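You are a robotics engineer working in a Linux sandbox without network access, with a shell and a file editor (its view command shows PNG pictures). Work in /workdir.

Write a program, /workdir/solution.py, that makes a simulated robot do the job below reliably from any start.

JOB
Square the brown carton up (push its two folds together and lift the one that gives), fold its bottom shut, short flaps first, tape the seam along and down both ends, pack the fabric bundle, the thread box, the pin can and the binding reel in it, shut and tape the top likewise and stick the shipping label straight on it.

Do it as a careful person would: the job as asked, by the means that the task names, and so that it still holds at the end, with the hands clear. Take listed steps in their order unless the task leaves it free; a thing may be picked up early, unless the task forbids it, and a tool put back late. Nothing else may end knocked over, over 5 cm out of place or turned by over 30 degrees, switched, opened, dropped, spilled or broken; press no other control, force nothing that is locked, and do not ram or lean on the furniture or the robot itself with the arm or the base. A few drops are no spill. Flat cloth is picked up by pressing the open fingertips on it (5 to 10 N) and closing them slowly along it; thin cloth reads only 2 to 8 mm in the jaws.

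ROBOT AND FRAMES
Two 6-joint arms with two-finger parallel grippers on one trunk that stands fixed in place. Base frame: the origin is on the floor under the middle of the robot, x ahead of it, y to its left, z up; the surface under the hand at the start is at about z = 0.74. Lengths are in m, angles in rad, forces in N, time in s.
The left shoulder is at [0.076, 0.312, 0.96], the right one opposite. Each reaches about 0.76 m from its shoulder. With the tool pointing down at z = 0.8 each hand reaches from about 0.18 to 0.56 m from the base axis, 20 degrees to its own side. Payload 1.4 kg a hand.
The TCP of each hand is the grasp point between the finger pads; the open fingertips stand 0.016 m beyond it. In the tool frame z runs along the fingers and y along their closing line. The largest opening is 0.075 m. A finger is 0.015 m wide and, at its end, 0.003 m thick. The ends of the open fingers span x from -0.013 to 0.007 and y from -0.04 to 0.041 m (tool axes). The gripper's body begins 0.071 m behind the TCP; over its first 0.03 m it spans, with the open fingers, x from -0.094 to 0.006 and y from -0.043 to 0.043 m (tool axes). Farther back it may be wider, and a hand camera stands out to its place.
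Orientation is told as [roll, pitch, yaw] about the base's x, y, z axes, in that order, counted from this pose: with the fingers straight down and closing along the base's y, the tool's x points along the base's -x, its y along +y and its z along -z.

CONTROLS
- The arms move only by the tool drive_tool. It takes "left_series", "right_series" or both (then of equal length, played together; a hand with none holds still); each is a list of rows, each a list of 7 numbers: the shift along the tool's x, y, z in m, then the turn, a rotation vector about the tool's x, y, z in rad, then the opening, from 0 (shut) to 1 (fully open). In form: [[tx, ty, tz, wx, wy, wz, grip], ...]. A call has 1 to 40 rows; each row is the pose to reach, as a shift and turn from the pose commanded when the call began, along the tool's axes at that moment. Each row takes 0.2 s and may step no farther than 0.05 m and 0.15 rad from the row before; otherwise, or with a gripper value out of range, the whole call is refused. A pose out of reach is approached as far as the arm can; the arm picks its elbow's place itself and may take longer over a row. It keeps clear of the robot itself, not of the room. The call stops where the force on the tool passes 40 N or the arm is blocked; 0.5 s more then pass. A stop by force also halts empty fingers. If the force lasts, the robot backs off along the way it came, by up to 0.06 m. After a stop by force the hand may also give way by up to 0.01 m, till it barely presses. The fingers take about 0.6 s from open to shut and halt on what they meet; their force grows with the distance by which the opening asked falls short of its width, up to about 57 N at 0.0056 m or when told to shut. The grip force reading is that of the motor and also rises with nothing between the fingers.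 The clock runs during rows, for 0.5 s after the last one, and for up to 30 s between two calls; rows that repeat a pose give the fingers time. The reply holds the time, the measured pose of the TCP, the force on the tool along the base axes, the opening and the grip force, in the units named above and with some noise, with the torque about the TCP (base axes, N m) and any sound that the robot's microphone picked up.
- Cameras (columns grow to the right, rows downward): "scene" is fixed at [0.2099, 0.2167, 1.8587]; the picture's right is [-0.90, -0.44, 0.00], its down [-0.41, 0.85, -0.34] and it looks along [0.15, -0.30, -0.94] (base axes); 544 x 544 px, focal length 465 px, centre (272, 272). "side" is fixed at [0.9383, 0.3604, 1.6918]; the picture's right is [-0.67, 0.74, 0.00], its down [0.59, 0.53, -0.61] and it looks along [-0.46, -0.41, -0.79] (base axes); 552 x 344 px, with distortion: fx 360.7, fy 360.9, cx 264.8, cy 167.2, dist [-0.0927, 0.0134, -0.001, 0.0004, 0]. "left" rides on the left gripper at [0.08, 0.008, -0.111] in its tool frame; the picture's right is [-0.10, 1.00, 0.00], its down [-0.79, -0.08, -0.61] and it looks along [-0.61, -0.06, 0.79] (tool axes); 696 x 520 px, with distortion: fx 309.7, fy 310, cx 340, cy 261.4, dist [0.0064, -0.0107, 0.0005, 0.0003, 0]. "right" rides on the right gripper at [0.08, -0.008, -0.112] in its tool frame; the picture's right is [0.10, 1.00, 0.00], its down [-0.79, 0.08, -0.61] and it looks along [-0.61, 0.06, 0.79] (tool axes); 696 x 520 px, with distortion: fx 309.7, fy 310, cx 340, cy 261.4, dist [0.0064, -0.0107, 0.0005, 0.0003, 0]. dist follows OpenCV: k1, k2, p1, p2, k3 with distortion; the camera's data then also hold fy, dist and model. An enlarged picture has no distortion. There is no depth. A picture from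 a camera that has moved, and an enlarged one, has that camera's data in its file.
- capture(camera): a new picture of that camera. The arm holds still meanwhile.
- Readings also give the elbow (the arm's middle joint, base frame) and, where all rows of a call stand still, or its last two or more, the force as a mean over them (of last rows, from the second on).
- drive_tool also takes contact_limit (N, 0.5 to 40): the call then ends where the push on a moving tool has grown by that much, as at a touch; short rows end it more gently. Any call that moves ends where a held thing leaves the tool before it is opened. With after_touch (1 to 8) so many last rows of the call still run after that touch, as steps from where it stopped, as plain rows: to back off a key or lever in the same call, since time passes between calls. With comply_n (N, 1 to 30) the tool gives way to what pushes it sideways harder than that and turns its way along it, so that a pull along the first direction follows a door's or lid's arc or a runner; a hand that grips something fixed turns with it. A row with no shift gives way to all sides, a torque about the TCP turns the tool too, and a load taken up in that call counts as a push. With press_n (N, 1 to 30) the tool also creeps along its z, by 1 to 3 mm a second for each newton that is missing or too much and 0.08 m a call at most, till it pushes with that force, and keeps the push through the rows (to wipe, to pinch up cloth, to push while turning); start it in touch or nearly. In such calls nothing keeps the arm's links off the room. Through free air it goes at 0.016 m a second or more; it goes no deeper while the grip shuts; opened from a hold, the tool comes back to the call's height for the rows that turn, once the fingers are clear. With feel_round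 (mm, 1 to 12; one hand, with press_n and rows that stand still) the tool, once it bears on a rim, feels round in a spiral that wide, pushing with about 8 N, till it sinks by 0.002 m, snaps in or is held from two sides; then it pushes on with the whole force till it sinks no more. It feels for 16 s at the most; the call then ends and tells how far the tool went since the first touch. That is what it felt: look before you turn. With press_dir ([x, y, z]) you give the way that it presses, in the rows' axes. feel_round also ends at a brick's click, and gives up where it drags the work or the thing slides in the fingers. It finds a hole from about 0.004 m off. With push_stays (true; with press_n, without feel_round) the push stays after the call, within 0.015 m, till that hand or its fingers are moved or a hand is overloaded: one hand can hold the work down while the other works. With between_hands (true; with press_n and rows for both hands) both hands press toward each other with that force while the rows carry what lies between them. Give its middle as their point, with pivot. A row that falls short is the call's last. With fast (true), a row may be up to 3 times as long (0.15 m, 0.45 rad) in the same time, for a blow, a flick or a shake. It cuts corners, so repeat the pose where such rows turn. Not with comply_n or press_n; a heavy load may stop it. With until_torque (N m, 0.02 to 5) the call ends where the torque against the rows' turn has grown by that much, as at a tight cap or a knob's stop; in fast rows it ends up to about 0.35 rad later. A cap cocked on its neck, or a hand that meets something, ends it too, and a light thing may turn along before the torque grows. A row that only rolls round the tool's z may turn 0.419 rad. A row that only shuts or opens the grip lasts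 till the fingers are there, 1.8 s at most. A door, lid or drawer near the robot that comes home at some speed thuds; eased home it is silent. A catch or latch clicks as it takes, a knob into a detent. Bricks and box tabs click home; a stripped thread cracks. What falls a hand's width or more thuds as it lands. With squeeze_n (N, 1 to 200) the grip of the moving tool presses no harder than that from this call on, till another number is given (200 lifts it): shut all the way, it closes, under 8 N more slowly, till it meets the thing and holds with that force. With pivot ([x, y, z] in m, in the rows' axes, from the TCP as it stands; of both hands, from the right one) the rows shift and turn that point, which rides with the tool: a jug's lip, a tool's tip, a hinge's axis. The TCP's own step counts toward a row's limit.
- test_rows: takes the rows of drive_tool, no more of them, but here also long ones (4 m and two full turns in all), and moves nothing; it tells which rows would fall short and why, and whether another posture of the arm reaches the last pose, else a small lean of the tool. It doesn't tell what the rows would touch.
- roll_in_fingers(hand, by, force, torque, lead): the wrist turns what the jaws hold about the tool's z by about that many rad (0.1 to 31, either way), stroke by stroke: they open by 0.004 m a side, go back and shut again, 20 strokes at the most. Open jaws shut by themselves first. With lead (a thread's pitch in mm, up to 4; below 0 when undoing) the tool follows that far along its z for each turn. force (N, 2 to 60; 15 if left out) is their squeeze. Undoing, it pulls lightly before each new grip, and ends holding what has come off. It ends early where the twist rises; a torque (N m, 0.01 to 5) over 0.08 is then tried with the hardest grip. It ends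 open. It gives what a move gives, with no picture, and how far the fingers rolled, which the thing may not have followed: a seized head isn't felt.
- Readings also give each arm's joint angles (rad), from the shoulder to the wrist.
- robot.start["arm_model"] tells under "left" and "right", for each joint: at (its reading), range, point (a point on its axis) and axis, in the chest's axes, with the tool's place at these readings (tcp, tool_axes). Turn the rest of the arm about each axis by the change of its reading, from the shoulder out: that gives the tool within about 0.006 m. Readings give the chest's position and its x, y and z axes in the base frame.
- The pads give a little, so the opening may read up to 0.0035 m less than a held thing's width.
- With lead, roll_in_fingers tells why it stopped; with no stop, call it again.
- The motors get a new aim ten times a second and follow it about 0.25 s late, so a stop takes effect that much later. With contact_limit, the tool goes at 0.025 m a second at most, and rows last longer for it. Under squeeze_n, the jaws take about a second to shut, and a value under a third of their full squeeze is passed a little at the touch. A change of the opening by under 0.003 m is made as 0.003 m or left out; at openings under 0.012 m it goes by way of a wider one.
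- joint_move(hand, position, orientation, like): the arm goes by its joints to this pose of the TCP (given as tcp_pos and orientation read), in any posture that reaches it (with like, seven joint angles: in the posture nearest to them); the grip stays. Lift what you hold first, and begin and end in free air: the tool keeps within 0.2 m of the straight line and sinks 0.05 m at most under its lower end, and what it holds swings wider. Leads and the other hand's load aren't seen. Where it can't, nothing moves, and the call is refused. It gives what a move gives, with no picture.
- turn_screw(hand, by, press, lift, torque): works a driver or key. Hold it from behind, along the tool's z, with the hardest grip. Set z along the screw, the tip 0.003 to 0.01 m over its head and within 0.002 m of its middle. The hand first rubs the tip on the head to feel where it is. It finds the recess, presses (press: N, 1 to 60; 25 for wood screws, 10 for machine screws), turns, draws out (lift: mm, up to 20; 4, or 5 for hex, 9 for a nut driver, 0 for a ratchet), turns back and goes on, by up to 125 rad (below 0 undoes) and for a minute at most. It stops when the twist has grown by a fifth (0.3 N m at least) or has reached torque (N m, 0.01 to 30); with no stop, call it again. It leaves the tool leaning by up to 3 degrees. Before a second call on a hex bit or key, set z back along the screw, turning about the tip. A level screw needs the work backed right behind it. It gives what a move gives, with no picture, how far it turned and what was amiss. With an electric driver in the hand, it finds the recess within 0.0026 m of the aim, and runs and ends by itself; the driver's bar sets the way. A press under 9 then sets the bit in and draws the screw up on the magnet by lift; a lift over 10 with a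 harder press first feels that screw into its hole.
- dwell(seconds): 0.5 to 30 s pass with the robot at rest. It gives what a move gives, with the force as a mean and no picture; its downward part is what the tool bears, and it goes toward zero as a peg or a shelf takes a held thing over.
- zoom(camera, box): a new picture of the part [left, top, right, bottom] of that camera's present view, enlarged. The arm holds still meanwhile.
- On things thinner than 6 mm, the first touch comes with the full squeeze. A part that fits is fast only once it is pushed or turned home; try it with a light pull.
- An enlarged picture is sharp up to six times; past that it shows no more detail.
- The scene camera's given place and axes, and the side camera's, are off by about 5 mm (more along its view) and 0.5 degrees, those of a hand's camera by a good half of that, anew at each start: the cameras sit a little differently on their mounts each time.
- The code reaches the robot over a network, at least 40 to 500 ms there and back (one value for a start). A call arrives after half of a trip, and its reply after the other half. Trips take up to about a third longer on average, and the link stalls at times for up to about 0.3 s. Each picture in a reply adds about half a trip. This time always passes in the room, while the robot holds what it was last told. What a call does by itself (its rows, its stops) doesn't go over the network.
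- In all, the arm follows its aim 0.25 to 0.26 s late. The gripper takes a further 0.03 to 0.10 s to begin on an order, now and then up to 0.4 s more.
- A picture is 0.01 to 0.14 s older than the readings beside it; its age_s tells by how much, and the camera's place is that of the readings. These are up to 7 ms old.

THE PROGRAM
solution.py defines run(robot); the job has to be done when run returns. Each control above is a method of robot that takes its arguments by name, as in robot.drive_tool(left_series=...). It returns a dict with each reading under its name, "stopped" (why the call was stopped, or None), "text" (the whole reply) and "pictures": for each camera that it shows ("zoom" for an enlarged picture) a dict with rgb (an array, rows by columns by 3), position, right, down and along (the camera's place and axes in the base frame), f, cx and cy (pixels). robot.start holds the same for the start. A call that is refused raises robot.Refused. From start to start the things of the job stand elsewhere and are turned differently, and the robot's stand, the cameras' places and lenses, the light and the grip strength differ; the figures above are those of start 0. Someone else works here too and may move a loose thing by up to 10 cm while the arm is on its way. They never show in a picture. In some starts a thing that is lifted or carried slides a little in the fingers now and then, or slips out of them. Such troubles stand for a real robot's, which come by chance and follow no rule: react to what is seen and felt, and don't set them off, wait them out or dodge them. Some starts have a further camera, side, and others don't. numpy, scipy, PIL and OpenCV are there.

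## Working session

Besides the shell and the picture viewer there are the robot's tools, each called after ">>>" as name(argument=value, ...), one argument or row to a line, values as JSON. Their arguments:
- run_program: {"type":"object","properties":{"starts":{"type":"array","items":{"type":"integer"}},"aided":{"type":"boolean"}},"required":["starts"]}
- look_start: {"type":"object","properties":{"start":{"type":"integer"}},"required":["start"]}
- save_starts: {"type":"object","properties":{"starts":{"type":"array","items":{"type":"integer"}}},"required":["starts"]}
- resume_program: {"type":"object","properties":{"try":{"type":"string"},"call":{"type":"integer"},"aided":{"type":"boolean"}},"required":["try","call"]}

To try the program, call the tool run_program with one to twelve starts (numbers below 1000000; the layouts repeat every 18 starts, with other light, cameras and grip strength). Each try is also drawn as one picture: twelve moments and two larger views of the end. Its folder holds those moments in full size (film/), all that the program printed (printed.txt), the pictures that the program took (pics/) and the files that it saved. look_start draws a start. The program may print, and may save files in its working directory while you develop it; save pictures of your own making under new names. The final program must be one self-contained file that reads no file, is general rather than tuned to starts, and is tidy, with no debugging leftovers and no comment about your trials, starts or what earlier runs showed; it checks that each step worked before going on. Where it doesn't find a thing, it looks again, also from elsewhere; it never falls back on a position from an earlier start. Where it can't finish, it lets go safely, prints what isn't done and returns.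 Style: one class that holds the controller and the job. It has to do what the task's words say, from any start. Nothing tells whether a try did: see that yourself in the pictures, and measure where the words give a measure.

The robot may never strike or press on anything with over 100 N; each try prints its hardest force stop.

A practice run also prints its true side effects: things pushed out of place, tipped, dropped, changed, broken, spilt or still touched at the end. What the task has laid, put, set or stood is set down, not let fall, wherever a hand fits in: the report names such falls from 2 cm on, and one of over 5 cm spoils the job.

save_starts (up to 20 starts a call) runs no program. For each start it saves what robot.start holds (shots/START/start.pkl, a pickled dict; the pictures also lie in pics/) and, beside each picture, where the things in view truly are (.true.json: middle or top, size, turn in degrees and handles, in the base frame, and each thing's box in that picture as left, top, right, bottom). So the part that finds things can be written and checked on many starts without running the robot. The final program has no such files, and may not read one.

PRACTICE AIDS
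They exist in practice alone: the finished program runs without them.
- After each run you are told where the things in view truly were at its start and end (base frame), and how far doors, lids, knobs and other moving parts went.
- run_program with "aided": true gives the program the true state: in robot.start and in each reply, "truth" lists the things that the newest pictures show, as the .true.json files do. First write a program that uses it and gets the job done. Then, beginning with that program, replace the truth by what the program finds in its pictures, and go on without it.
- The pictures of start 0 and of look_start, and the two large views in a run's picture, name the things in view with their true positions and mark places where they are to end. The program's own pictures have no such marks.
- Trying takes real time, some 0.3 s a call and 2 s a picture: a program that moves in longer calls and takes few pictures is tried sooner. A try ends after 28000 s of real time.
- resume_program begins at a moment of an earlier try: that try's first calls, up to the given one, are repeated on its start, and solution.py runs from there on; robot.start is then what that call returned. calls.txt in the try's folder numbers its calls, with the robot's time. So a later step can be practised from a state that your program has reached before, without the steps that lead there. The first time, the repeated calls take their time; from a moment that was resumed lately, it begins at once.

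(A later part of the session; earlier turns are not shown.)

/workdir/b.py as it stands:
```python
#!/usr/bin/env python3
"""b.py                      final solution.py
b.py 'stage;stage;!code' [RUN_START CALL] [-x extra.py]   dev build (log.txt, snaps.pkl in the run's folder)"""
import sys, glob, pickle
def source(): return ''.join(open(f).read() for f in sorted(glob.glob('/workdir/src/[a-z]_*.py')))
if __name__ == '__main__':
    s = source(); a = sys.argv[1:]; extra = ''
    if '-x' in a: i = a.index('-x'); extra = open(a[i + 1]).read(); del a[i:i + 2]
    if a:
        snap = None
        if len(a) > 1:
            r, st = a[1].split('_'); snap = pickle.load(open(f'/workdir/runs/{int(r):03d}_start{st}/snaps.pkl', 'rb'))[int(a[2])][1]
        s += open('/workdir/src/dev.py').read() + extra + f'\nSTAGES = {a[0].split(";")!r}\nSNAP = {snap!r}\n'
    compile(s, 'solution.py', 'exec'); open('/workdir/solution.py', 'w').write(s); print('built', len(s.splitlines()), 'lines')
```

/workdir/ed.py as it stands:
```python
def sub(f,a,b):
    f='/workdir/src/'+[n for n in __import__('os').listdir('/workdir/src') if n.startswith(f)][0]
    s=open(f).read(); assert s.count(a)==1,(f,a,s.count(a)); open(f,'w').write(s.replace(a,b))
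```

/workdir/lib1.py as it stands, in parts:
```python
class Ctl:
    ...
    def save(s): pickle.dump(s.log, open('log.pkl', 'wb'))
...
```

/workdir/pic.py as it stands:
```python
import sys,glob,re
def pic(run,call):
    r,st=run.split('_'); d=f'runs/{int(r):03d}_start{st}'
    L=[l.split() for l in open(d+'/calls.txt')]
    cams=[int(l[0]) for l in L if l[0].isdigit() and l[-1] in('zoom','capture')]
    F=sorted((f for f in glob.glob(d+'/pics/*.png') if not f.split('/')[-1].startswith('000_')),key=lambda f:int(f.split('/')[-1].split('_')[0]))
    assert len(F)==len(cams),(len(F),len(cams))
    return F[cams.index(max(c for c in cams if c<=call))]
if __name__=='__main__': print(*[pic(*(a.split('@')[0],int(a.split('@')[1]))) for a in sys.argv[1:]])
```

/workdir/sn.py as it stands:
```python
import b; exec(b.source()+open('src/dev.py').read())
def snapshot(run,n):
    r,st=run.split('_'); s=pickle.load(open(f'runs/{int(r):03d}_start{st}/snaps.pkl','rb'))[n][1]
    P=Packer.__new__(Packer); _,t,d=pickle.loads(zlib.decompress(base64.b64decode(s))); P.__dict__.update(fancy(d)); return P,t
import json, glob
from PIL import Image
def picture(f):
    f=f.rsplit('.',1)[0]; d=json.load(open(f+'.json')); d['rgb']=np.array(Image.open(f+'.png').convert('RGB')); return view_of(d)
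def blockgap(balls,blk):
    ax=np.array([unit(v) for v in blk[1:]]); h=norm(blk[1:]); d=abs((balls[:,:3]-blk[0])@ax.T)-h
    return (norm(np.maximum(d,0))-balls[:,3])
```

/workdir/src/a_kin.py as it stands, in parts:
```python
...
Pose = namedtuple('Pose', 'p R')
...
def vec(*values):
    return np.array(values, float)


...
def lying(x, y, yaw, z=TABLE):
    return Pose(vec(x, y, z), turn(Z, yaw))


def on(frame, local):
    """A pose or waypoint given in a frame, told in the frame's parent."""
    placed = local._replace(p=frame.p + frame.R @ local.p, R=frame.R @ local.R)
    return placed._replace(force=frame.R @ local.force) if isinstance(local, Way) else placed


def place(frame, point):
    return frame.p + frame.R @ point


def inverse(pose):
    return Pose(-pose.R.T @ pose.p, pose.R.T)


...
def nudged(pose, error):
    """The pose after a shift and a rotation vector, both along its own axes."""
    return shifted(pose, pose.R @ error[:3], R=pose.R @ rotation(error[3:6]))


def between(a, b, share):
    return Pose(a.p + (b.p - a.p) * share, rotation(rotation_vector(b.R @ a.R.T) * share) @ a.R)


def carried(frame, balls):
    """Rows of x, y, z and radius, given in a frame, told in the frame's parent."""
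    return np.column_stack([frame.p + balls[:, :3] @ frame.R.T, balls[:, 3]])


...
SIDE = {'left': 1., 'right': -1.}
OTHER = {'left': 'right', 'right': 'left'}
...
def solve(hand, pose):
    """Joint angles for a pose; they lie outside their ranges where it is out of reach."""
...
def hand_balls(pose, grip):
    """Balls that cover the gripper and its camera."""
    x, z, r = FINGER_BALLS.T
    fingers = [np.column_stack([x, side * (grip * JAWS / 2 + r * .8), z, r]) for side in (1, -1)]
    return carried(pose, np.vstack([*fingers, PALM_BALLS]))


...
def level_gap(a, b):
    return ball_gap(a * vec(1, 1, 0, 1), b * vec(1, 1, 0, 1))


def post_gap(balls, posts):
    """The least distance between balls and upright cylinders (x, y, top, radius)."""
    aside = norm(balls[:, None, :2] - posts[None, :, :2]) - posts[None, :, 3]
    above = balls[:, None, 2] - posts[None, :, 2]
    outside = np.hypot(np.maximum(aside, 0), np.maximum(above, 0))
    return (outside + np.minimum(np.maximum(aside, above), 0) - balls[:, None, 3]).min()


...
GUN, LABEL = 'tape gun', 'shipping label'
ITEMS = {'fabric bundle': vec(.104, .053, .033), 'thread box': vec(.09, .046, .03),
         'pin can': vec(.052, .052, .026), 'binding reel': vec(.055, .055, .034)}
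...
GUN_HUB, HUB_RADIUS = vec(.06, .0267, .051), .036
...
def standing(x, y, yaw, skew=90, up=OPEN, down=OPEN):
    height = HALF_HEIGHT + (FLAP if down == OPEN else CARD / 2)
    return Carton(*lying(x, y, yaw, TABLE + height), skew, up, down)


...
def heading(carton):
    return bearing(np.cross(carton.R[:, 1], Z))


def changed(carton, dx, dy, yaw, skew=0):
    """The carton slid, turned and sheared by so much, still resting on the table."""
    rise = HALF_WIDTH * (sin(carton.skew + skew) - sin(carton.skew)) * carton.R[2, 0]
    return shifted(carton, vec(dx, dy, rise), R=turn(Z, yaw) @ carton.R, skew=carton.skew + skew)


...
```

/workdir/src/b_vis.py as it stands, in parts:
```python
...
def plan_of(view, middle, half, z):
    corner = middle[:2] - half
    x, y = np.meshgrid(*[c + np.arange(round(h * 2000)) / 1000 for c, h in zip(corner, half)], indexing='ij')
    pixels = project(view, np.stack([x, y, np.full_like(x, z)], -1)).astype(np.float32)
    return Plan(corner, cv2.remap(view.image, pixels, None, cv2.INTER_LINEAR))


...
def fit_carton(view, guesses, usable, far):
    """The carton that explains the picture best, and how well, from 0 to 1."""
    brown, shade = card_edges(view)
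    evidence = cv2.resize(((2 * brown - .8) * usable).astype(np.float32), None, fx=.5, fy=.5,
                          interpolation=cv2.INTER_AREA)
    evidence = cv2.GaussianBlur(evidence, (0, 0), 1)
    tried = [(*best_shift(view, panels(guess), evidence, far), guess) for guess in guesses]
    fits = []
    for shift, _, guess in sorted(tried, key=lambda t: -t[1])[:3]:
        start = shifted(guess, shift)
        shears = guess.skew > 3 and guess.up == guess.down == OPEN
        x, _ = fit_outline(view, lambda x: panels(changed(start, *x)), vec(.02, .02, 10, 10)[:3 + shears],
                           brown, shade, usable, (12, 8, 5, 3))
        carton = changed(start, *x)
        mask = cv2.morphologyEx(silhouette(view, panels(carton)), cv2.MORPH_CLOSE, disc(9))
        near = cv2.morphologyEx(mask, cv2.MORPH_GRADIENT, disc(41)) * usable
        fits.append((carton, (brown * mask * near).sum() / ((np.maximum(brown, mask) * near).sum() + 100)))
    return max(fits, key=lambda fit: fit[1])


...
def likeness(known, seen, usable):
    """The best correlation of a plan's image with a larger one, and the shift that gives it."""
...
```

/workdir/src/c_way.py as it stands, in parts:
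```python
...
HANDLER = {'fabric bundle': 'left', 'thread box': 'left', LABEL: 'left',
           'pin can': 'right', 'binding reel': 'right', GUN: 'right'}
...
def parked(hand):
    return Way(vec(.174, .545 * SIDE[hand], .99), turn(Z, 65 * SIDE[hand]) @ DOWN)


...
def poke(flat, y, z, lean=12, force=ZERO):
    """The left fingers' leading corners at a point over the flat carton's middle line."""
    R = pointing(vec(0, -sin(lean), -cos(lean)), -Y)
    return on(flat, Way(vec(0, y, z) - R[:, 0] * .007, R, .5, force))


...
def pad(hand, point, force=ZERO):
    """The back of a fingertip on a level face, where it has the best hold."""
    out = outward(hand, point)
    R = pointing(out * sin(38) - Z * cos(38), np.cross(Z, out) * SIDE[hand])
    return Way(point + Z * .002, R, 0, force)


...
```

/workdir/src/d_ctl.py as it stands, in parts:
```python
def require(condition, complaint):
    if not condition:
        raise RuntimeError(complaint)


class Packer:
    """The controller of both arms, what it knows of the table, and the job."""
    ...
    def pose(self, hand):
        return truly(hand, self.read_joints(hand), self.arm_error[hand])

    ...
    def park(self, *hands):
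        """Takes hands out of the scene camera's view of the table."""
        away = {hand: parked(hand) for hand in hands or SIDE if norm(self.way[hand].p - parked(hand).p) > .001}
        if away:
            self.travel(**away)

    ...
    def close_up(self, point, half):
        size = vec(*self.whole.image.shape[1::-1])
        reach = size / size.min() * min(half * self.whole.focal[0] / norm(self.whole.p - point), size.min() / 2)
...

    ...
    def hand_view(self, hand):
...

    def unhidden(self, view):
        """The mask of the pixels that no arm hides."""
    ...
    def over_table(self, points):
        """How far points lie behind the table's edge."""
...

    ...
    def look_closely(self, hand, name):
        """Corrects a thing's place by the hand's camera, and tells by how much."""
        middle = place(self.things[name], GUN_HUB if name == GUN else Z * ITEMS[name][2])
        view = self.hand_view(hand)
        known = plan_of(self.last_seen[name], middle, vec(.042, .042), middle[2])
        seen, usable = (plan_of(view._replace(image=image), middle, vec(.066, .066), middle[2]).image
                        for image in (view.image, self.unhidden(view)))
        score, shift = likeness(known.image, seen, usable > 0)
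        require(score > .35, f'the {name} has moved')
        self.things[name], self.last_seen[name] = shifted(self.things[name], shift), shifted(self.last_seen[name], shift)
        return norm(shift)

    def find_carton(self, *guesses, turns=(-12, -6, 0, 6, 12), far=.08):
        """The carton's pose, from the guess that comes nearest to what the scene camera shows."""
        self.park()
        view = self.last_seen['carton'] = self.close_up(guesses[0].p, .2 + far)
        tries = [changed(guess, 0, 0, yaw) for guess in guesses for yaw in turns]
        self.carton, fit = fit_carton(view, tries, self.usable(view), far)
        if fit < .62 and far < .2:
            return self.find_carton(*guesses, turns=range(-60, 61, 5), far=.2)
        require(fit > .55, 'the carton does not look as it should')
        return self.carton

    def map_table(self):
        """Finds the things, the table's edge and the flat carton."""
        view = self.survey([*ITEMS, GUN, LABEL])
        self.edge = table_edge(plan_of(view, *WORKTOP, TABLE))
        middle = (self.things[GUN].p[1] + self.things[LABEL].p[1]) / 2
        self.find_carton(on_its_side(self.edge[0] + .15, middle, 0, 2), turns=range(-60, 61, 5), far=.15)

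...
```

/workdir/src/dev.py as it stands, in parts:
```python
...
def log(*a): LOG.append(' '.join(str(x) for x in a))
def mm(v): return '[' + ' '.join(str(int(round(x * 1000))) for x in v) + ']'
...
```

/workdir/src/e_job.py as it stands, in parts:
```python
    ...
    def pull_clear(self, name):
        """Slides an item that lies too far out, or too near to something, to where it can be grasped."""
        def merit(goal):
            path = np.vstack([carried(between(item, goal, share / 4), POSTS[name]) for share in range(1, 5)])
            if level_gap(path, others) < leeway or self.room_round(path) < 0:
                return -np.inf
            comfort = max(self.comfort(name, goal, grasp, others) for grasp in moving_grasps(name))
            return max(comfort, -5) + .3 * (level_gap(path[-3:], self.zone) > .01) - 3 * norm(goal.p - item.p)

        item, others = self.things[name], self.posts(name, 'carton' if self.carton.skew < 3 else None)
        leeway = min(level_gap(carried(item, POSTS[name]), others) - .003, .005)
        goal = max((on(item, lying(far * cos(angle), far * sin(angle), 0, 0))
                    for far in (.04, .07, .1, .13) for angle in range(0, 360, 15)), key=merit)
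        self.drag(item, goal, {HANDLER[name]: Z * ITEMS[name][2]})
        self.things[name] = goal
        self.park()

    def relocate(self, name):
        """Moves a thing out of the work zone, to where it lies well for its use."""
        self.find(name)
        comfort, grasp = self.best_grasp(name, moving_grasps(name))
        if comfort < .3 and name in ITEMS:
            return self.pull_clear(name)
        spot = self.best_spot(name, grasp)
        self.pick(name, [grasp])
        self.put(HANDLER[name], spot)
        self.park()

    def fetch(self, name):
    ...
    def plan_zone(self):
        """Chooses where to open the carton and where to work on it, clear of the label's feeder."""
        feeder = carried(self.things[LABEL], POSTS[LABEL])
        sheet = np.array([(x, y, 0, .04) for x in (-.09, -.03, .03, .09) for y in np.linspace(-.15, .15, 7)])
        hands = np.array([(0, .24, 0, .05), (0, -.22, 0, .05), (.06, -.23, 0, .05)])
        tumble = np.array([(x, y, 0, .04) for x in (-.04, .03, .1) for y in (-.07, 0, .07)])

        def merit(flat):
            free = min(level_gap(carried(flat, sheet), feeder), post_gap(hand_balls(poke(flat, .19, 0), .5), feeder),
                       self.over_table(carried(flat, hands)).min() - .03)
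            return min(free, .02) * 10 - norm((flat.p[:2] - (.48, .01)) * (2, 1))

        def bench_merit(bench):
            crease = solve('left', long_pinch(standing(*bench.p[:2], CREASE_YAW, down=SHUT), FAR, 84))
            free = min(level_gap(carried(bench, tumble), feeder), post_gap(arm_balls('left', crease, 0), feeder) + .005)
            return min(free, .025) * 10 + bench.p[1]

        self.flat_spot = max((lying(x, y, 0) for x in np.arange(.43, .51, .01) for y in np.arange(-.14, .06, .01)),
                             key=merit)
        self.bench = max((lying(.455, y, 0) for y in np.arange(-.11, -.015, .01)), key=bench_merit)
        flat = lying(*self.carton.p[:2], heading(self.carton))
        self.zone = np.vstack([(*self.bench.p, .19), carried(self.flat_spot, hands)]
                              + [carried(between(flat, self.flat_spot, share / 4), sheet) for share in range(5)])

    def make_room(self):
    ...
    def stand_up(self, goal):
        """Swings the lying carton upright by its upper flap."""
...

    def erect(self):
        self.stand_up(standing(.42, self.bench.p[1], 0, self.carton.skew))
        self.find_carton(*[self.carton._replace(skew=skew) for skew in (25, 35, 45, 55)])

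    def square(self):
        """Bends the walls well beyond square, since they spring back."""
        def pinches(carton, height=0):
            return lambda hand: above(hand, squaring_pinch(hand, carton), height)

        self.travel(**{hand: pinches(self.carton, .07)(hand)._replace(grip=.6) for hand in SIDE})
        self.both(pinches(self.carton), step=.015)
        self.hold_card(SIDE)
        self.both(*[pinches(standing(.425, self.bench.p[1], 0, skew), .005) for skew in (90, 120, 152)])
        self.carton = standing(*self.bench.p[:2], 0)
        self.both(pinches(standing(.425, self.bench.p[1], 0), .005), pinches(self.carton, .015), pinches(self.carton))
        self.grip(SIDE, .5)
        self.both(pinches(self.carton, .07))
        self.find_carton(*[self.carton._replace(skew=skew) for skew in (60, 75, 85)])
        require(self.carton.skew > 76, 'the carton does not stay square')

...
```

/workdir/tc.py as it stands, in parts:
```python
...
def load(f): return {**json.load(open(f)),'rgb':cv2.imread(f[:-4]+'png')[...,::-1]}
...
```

View /workdir/v/m.png

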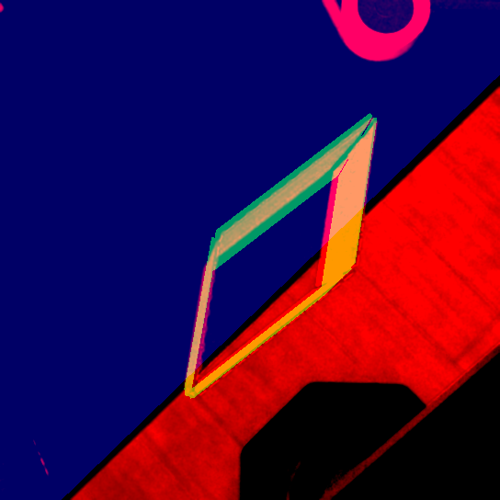

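```bash
cd /workdir && export OMP_NUM_THREADS=1 && cat > t_like.py <<'E'
from sn import *
from pic import pic
import re,os
class Rb:
    def __init__(s,n): s.start=pickle.load(open(f'shots/{n}/start.pkl','rb'))
cases=[]
for d in sorted(glob.glob('runs/07[78]_start*')+glob.glob('runs/080_start*')):
    run=str(int(d[5:8]))+'_'+d.split('start')[1]; S=pickle.load(open(d+'/snaps.pkl','rb'))
    P,_=snapshot(run,max(S)); m0=Packer(Rb(int(d.split('start')[1]))).mount; last=None; seen={}
    for l in open(d+'/log.txt'):
        if m:=re.match(r'(\d+) +SEEN (\w+ \w+) \[(-?\d+) (-?\d+)\] y(-?\d+)',l): last=m
        if (m:=re.match(r'(\d+) +like (\S+) (.*)',l)) and last:
            name=last[2]; pose=lying(int(last[3])/1000,int(last[4])/1000,int(last[5]))
            if name==GUN: pose=on(pose,lying(-.03,-.018,0,0))
            k=pic(run,int(last[1])); f=pic(run,int(m[1])); h=HANDLER[name]; last=None
            if 'zoom' not in k or (name,round(pose.p[0],2)) in seen: continue
            seen[name,round(pose.p[0],2)]=1
            kv=nudged(picture(k),P.scene_error); v=picture(f); q=solve(h,on(Pose(v.p,v.R),inverse(m0[h])))
            P.readings[h+'_joint angles']=np.insert(q,2,0); P.readings[h+'_opening']=.06 if name==GUN else .075; P.load=dict.fromkeys(SIDE)
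            o=OTHER[h]; P.readings[o+'_joint angles']=np.insert(solve(o,parked(o)),2,0)
            v=v._replace(**on(P.pose(h),P.mount[h])._asdict())
            mid=place(pose,GUN_HUB if name==GUN else Z*ITEMS[name][2])
            known=plan_of(kv,mid,vec(.042,.042),mid[2]).image
            s,u=(plan_of(v._replace(image=im),mid,vec(.066,.066),mid[2]).image for im in (v.image,P.unhidden(v)))
            cases.append((run,int(m[1]),name,pose.R,known,s,u>0,m[2]+m[3]))
pickle.dump(cases,open('/tmp/like.pkl','wb')); print(len(cases))
E
python3 t_like.py && python3 - <<'E'
from sn import *
out={}
for run,n,name,R,known,seen,u,old in pickle.load(open('/tmp/like.pkl','rb')):
    r=[]
    for half in (42,round(500*min(ITEMS.get(name,[.084])[0],.084))-0):
        a=42-half; s=_like(known[a:84-a,a:84-a],seen[a:132-a,a:132-a],u[a:132-a,a:132-a]); r.append(f'{s[0]:.2f}{mm(s[1][:2])}')
    out.setdefault(name,[]).append(f'{run}:'+('>'.join(r) if r[0]!=r[1] else r[0]))
for k,v in out.items(): print(k,*v)
E
```

```text
72Traceback (most recent call last):
  File "<stdin>", line 6, in <module>
NameError: name '_like' is not defined. Did you mean: 'slice'?
```

```bash
cd /workdir && export OMP_NUM_THREADS=1 && python3 - <<'E'
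from sn import *
out={}
for run,n,name,R,known,seen,u,old in pickle.load(open('/tmp/like.pkl','rb')):
    r=[]
    for half in (42,round(500*min(ITEMS.get(name,[.084])[0],.084))-0):
        a=42-half; s=likeness(known[a:84-a,a:84-a],seen[a:132-a,a:132-a],u[a:132-a,a:132-a]); r.append(f'{s[0]:.2f}{mm(s[1][:2])}')
    out.setdefault(name,[]).append(f'{run}:'+('>'.join(r) if r[0]!=r[1] else r[0]))
for k,v in out.items(): print(k,*v)
C=[c for c in pickle.load(open('/tmp/like.pkl','rb')) if c[2]=='binding reel']+[c for c in pickle.load(open('/tmp/like.pkl','rb')) if c[2]==GUN][::6]
Image.fromarray((np.clip(np.hstack([np.vstack([np.pad(c[4],((0,0),(24,24),(0,0))),c[5]*(.4+.6*c[6][...,None])]) for c in C])*190,0,255)).astype(np.uint8)).save('v/m.png')
E
```

```text
fabric bundle 77_15:0.87[2 2] 77_2:0.90[-2 18] 78_15:0.90[-2 4] 78_15:0.53[-2 2] 78_2:0.90[-4 0] 78_9:0.90[-8 0] 80_0:0.89[-4 2] 80_0:0.84[0 2] 80_3:0.88[-8 4] 80_4:0.00[24 -6] 80_4:0.87[-2 2] 80_6:0.88[-4 0] 80_8:0.93[-2 0]
tape gun 77_15:0.65[0 2] 77_2:0.58[16 14] 77_7:0.54[-8 -6] 77_7:0.55[-6 -6] 77_9:0.62[4 0] 77_9:0.71[-6 -4] 77_9:0.66[-2 0] 78_15:0.66[0 0] 78_15:0.75[-8 2] 78_15:0.78[-8 2] 78_2:0.64[0 -2] 78_2:0.80[-4 -4] 78_7:0.50[-2 -4] 78_9:0.67[2 -2] 78_9:0.72[-6 -4] 78_9:0.73[-6 -4] 80_0:0.69[2 0] 80_0:0.68[-4 0] 80_3:0.56[8 0] 80_4:0.58[-2 -2] 80_4:0.78[-6 0] 80_5:0.50[10 6] 80_6:0.59[2 2] 80_8:0.67[10 -4] 80_8:0.78[-2 -2] 80_8:0.00[24 24]
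pin can 77_2:0.84[-4 -4]>0.92[-4 -4] 77_7:0.87[-4 0]>0.93[-4 0] 77_9:0.60[-6 -4]>0.76[-6 -2] 78_15:0.00[-24 -24]>0.00[22 -24] 78_15:0.63[-8 0]>0.89[-8 0] 78_2:0.85[-4 -4]>0.92[-4 -4] 78_7:0.85[-2 0]>0.91[-2 0] 78_9:0.37[2 4]>0.00[-12 -24] 78_9:0.75[-4 -2]>0.79[-4 -2] 78_9:0.79[-4 -8]>0.89[-4 -8] 80_0:0.76[-4 -2]>0.87[-4 -2] 80_3:0.84[-2 -2]>0.88[-4 -2] 80_4:0.76[-6 0]>0.91[-6 2] 80_5:0.75[-2 -2]>0.85[-2 -2] 80_6:0.64[-4 2]>0.80[-4 2] 80_8:0.82[-4 -2]>0.91[-4 -2] 80_8:0.73[2 -6]>0.88[2 -6]
binding reel 77_7:0.94[-6 -2]>0.93[-6 -2] 78_15:0.55[-8 2]>0.75[-10 2] 78_7:0.94[-4 -2]>0.89[-4 -2] 78_9:0.85[-6 -2]>0.88[-6 -2] 80_0:0.64[-6 0]>0.83[-6 0] 80_4:0.42[-8 0]>0.67[-8 0] 80_6:0.93[-6 0]>0.91[-6 0] 80_6:0.32[-12 6]>0.58[-6 0] 80_8:0.85[-6 -2]>0.89[-6 -2]
thread box 78_15:0.61[-4 0] 78_9:0.83[-4 4] 80_0:0.72[0 2] 80_3:0.91[-6 0] 80_4:0.68[2 2] 80_6:0.69[0 2] 80_8:0.78[0 4]
```

View /workdir/v/m.png

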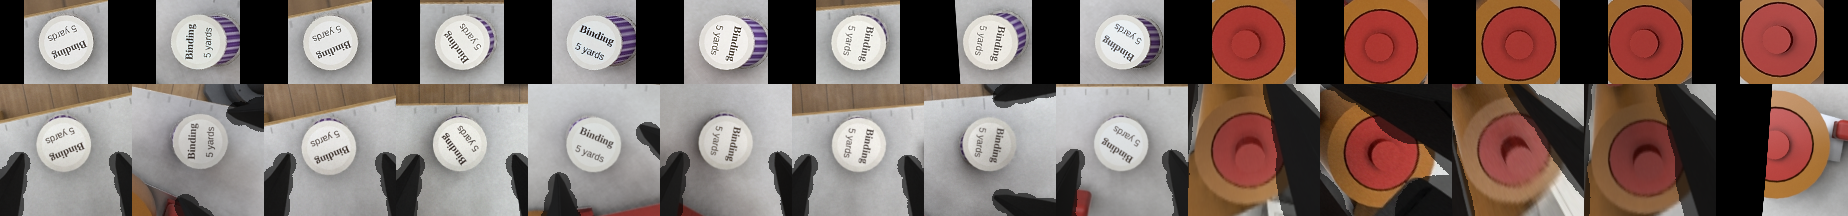

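```bash
cd /workdir && export OMP_NUM_THREADS=1 && python3 - <<'E'
from ed import sub
sub('d','''        view = self.hand_view(hand)
        known = plan_of(self.last_seen[name], middle, vec(.042, .042), middle[2])
        seen, usable = (plan_of(view._replace(image=image), middle, vec(.066, .066), middle[2]).image
''','''        view, half = self.hand_view(hand), np.full(2, .042 if name == GUN else round(.4 * ITEMS[name][0], 3))
        known = plan_of(self.last_seen[name], middle, half, middle[2])
        seen, usable = (plan_of(view._replace(image=image), middle, half + .024, middle[2]).image
''')
sub('d',"require(score > .35,","require(score > .38,")
sub('b','''        fits.append((carton, (brown * mask * near).sum() / ((np.maximum(brown, mask) * near).sum() + 100)))
''','''        stray = np.isin(parts, parts[mask * parts > 0]) * (mask + near == 0)
        fits.append((carton, (brown * mask * near).sum() / ((np.maximum(brown, mask) * near + stray).sum() + 100)))
''')
sub('b','''    fits = []
    for shift, _, guess''','''    fits, parts = [], cv2.connectedComponents((brown * usable > .5).astype(np.uint8))[1]
    for shift, _, guess''')
sub('d','''        self.park()
        view = self.last_seen['carton'] = self.close_up(guesses[0].p, .2 + far)
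        tries = [changed(guess, 0, 0, yaw) for guess in guesses for yaw in turns]
        self.carton, fit = fit_carton(view, tries, self.usable(view), far)
        if fit < .62 and far < .2:
            return self.find_carton(*guesses, turns=range(-60, 61, 5), far=.2)
        require(fit > .55, 'the carton does not look as it should')
        return self.carton
''','''        self.park()
        best = 0
        for turns, far in ((range(-12, 13, 6), .08), (range(-60, 61, 5), .2))[anywhere:]:
            view = self.last_seen['carton'] = self.close_up(guesses[0].p, .2 + far)
            tries = [changed(guess, 0, 0, yaw) for guess in guesses for yaw in turns]
            carton, fit = fit_carton(view, tries, self.usable(view), far)
            if fit > max(best, .45):
                self.carton, best = carton, fit
            if best > .62:
                break
        require(best, 'the carton does not look as it should')
        return self.carton
''')
sub('d',"def find_carton(self, *guesses, turns=(-12, -6, 0, 6, 12), far=.08):","def find_carton(self, *guesses, anywhere=False):")
sub('d',", turns=range(-60, 61, 5), far=.15)",", anywhere=True)")
sub('e','''        sheet = np.array([(x, y, 0, .04) for x in (-.09, -.03, .03, .09) for y in np.linspace(-.15, .15, 7)])
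''','''        sheet = np.array([(x, y, 0, .025) for x in np.linspace(-.103, .103, 6) for y in np.linspace(-.163, .163, 9)])
''')
sub('e','''        def merit(flat):
            free = min(level_gap(carried(flat, sheet), feeder), post_gap(hand_balls(poke(flat, .19, 0), .5), feeder),
''','''        def swept(flat):
            start = lying(*self.carton.p[:2], heading(self.carton))
            return np.vstack([carried(between(start, flat, share / 6), sheet) for share in range(7)])

        def merit(flat):
            free = min(level_gap(swept(flat)[len(sheet):], feeder), post_gap(hand_balls(poke(flat, .19, 0), .5), feeder),
''')
sub('e','''        flat = lying(*self.carton.p[:2], heading(self.carton))
        self.zone = np.vstack([(*self.bench.p, .19), carried(self.flat_spot, hands)]
                              + [carried(between(flat, self.flat_spot, share / 4), sheet) for share in range(5)])
''','''        self.zone = np.vstack([(*self.bench.p, .19), carried(self.flat_spot, hands), swept(self.flat_spot)])
''')
sub('e','''        self.stand_up(standing(.42, self.bench.p[1], 0, self.carton.skew))
''','''        self.stand_up(self.before_bench(self.carton.skew))
''')
sub('e','''    def erect(self):
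''','''    def before_bench(self, skew):
        """The upright carton a little nearer than the bench, as far as the table's edge allows."""
        x, y, _ = self.bench.p
        return standing(x - np.clip(self.over_table(self.bench.p) - .075, .012, .032), y, 0, skew)

    def erect(self):
''')
sub('e',"pinches(standing(.425, self.bench.p[1], 0, skew), .005) for skew in (90, 120, 152)])","pinches(self.before_bench(skew), .005) for skew in (90, 120, 152)])")
sub('e',"pinches(standing(.425, self.bench.p[1], 0), .005)","pinches(self.before_bench(90), .005)")
from sn import *
from pic import pic
import re
P,t=snapshot('80_5',113)
v=nudged(picture(pic('80_5',113)),P.scene_error); u=P.usable(v)
c,f=fit_carton(v,[changed(standing(.42,-.02,0,s),0,0,y) for s in (25,35,45,55) for y in range(-60,61,5)],u,.2); print(mm(c.p),heading(c),c.skew,f)
for run in ('80_0','80_8','78_2','78_15'):
    r,st=run.split('_'); S=pickle.load(open(f'runs/0{r}_start{st}/snaps.pkl','rb')); o=[]
    for l in open(f'runs/0{r}_start{st}/log.txt'):
        if (m:=re.match(r'(\d+) +SEEN C.* fit (\S+)',l)) and int(m[1]) in S:
            P,_=snapshot(run,int(m[1])); v=nudged(picture(pic(run,int(m[1]))),P.scene_error)
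            o.append(f'{m[2][1:]}>{fit_carton(v,[P.carton],P.usable(v),.02)[1]:.2f}'.replace('>0','>'))
    print(run,*o)
E
python3 dr.py '!job(self,"make_room",1,"fold_short_flaps")' | grep -v SPOT | tr '\n' ' ' | sed 's/  ZONE/\n/g; s/edge \[[^]]*\]//g'
```

```text
[329 -46 862] 38.98902897998276 5.652478870475182 0.68716496
80_0 .76>.76 .74>.74 .73>.73 .71>.71 .75>.75 .73>.73 .80>.80 .78>.78 .80>.80 .79>.79 .65>.65 .71>.71 .71>.71 .71>.71 .72>.72 .71>.71 .69>.69 .79>.79 .79>.79 .78>.78 .76>.76
80_8 .82>.82 .80>.80 .79>.79 .78>.78 .76>.76 .76>.76 .77>.77 .81>.81 .79>.79 .82>.82 .78>.78 .69>.70 .77>.77 .77>.77 .76>.76 .76>.77 .77>.77 .77>.77 .81>.81 .80>.80 .77>.77 .78>.78 .79>.79
78_2 .90>.90 .85>.85 .87>.87 .62>.62 .62>.62 .81>.81 .79>.79 .88>.88 .80>.80 .82>.81 .84>.84
78_15 .78>.77 .76>.76 .76>.75 .72>.72 .71>.71 .74>.74 .72>.72 .78>.78 .76>.77 .79>.79 .78>.78 .67>.68 .72>.72 .73>.72 .73>.73 .73>.72 .74>.74 .73>.73 .72>.72 .80>.79 .78>.78 .78>.78 .77>.62 .77>.62 .75>.60

 flat [440 -40] bench [455 -50]  0: 199s  
 flat [480 10] bench [455 -20]  1: 172s  
 flat [440 -140] bench [455 -20]  2: 192s open_carton/push margin left j6 -0.087 
 flat [450 -130] bench [455 -70]  3: 227s open_carton/push margin left j6 -0.056 
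 flat [470 -10] bench [455 -20]  4: 154s stand_up/travel margin right j3 0.024 
 flat [480 10] bench [455 -20]  5: 171s  
 flat [470 -20] bench [455 -20]  6: 169s  
 flat [480 10] bench [455 -20]  7: 199s  
 flat [480 10] bench [455 -20]  8: 173s  
 flat [480 -120] bench [455 -40]  9: 205s open_carton/push margin left j6 -0.005 
 flat [480 10] bench [455 -20]  10: 199s stand_up/travel margin right j3 0.026 
 flat [480 10] bench [455 -20]  11: 204s  
 flat [480 10] bench [455 -20]  12: 186s stand_up/travel margin right j3 0.026 
 flat [480 10] bench [455 -20]  13: 188s  
 flat [480 10] bench [455 -20]  14: 189s  
 flat [460 -90] bench [455 -90]  15: 225s relocate/pick feeder left 0.011; pick/grip feeder left 0.011; open_carton/push margin left j6 0.035; erect/stand_up margin right j4 0.036 
 flat [470 10] bench [455 -20]  16: 201s  
 flat [460 -30] bench [455 -30]  17: 191s  
```

```bash
cd /workdir && wc src/* && ls
```

```text
  334  1989 13571 src/a_kin.py
  337  2164 16417 src/b_vis.py
  188  1248  8449 src/c_way.py
  405  2469 21932 src/d_ctl.py
  112   944  7225 src/dev.py
  523  2889 27864 src/e_job.py
    4     3    43 src/z_run.py
 1903 11706 95501 total
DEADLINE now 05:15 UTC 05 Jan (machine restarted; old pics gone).
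Runs 046/047 (e22.py, lib1 Gun class): tape pays out ('heard: rip' in reply text) when roller is pressed on end wall with 5.5 N (not with 2.8 N), on top with ~3 N down. Pay-out tension tiny (<1 N). Roller soft: .17 N/mm, z and m coupled; roller touches wall at u=.110, top at z=+.018 (read).
Run 048 (e22.py): tape from wall (6 N) over the edge to u=.017 holds both flaps at 90 after left lifts. 048_start5@121 (log 48 last) = half taped, left lifted.
Run 049: tape is laid only where roller presses >=~3 N (short gaps get filled); 'heard: snap' when roller is ~.12 from last stuck point. Last wall needs left brace on far flap: only has clearance at psi -40..-45 (tip u=0,m=.055, z=-Z+.35rad-.4tang, J6 roll -100). geo.gun_spheres/gun_pose.
PLAN: short flaps+hold at psi -85; far pinch carries to -62; near pinch carries to -42; tape; two-fingertip press rotates to -90; two 90deg two-hand squeeze turns on end walls (tools sweep forward->down).
Runs 050-053 (e24/e25): two-fingertip top rotation slips (gets half). Two-hand squeeze on end walls (SQ, cone 35deg, 7 N) lifts fine but carton slips every time between sweep ph=30 and 35 (cause unknown). 050_start5@147 (log 50 idx 10) = hands beside carton (pose U, half taped, yaw -74), gun lying at (.54,-.35) touches right hand if carton x>.5.
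Runs 054/055: KEY: finger EDGE/END on the carton has ~zero friction when tool points down >17deg; finger OUTER FACE (y_tool along wall normal, cone 60) grips at any pitch.
Runs 056/057: outer-face squeeze (cone 47..65, roll 45..90) grips but is a free PIVOT and creeps when swept -> no sweep. Turn over = stage 1 off-centre pivot lift (contact 50 mm toward robot, +15 mm), stage 2 pinch as in stand-up (e29).
Run 058 (e29.py) TURN OVER WORKS (pivot lift x=.44 z .88->.945, down to (.515,.862); then right pinch of upper top flap; final Ra(92) at x=.53 unreachable -> keep x<=.48 or more tilt).
Run 059: top taped fully with fz=-6 ff, gam 0->55, unbraced carton stays put. Blade crossing the FREE span (gam 24) does NOT cut -> probably needs blade contact on the wall.
Run 060 (cal.py, cal2.py; runs/060_start{9,3,7}/cal.pkl): read error = CONSTANT JOINT OFFSETS (sd ~ .7,1.2,1.2,2,1.7,3 deg) + cam mount (3 mm, 5 along view, .3 deg); residual 1.5 mm/.16deg. Silhouette edge fit of flat carton works -> calibrate at start with hand cams + scene cam, then work in TRUE coords.
Joint friction lag (rad): .005,.013,.011,.008,.008,.008 -> feed forward. Packing: x_tool along carton length, camera over own short flap, tilt ~10 (tip toward camera), grip top 12 mm, m=+-.033.
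REAL PROGRAM being written in src/a_kin.py, src/b_vis.py, src/c_ctl.py, src/d_job.py (+ src/dev.py harness); build with b.py.
CTX6: b.py 'stage;stage;!code' [RUN_START CALL] [-x extra.py] = dev build (src/dev.py writes log.txt + snaps.pkl into the run folder; snapshots at each stage start, keyed by call no.); b.py alone = final. dr.py 'stages' [starts] [-v] = dry run (Q=-q quiet; cache /tmp/mapN.pkl).
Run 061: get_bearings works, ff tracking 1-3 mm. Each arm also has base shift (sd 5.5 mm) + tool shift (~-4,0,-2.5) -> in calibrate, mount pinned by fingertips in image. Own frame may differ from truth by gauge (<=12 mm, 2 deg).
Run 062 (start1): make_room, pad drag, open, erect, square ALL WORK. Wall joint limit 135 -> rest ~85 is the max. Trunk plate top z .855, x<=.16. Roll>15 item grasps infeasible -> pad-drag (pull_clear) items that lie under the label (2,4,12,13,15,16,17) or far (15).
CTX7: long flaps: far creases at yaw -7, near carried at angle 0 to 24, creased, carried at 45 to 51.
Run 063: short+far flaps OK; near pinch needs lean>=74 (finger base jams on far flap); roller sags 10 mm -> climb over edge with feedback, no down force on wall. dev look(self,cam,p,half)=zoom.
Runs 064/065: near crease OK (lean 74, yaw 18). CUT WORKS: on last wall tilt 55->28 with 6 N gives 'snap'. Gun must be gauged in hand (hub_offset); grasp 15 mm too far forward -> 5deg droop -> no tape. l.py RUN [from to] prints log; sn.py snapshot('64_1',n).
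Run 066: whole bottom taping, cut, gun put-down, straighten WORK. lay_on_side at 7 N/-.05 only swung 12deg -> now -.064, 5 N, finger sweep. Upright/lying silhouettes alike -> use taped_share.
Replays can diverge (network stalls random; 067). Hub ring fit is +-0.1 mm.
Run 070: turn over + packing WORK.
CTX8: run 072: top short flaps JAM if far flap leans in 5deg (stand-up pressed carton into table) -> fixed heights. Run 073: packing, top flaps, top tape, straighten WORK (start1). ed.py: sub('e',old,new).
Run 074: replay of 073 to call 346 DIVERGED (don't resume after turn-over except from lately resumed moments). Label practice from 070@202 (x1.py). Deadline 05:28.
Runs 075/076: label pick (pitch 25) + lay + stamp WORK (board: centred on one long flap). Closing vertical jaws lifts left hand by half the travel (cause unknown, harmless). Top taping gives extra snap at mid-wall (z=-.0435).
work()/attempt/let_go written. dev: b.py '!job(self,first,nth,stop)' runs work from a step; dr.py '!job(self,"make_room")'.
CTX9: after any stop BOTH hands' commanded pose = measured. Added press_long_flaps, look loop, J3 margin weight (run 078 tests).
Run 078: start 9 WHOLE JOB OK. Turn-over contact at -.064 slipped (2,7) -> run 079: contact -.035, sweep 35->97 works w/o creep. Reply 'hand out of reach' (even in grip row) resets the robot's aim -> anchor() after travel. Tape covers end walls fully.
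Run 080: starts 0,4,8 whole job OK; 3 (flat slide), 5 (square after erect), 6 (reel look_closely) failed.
b.py
cal.py
cal2.py
cal3.py
cam.py
dr.py
dry.py
e1.py
e10.py
e11.py
e12.py
e13.py
e14.py
e15.py
e16.py
e17.py
e18.py
e19.py
e2.py
e20.py
e21.py
e22.py
e23.py
e24.py
e25.py
e26.py
e27.py
e28.py
e29.py
e3.py
e30.py
e31.py
e4.py
e5.py
e6.py
e7.py
e8.py
e9.py
ed.py
geo.py
kin.py
l.py
lg.py
lib0.py
lib1.py
maps.py
mk.py
mont.py
pic.py
pics
pl.py
runs
shots
sn.py
solution.py
src
start0
t.py
t2.py
t_like.py
tc.py
tc2.py
tc3.py
tc4.py
tg.py
tv.py
v
x.py
x1.py
x2.py
x3.py
x4.py
```

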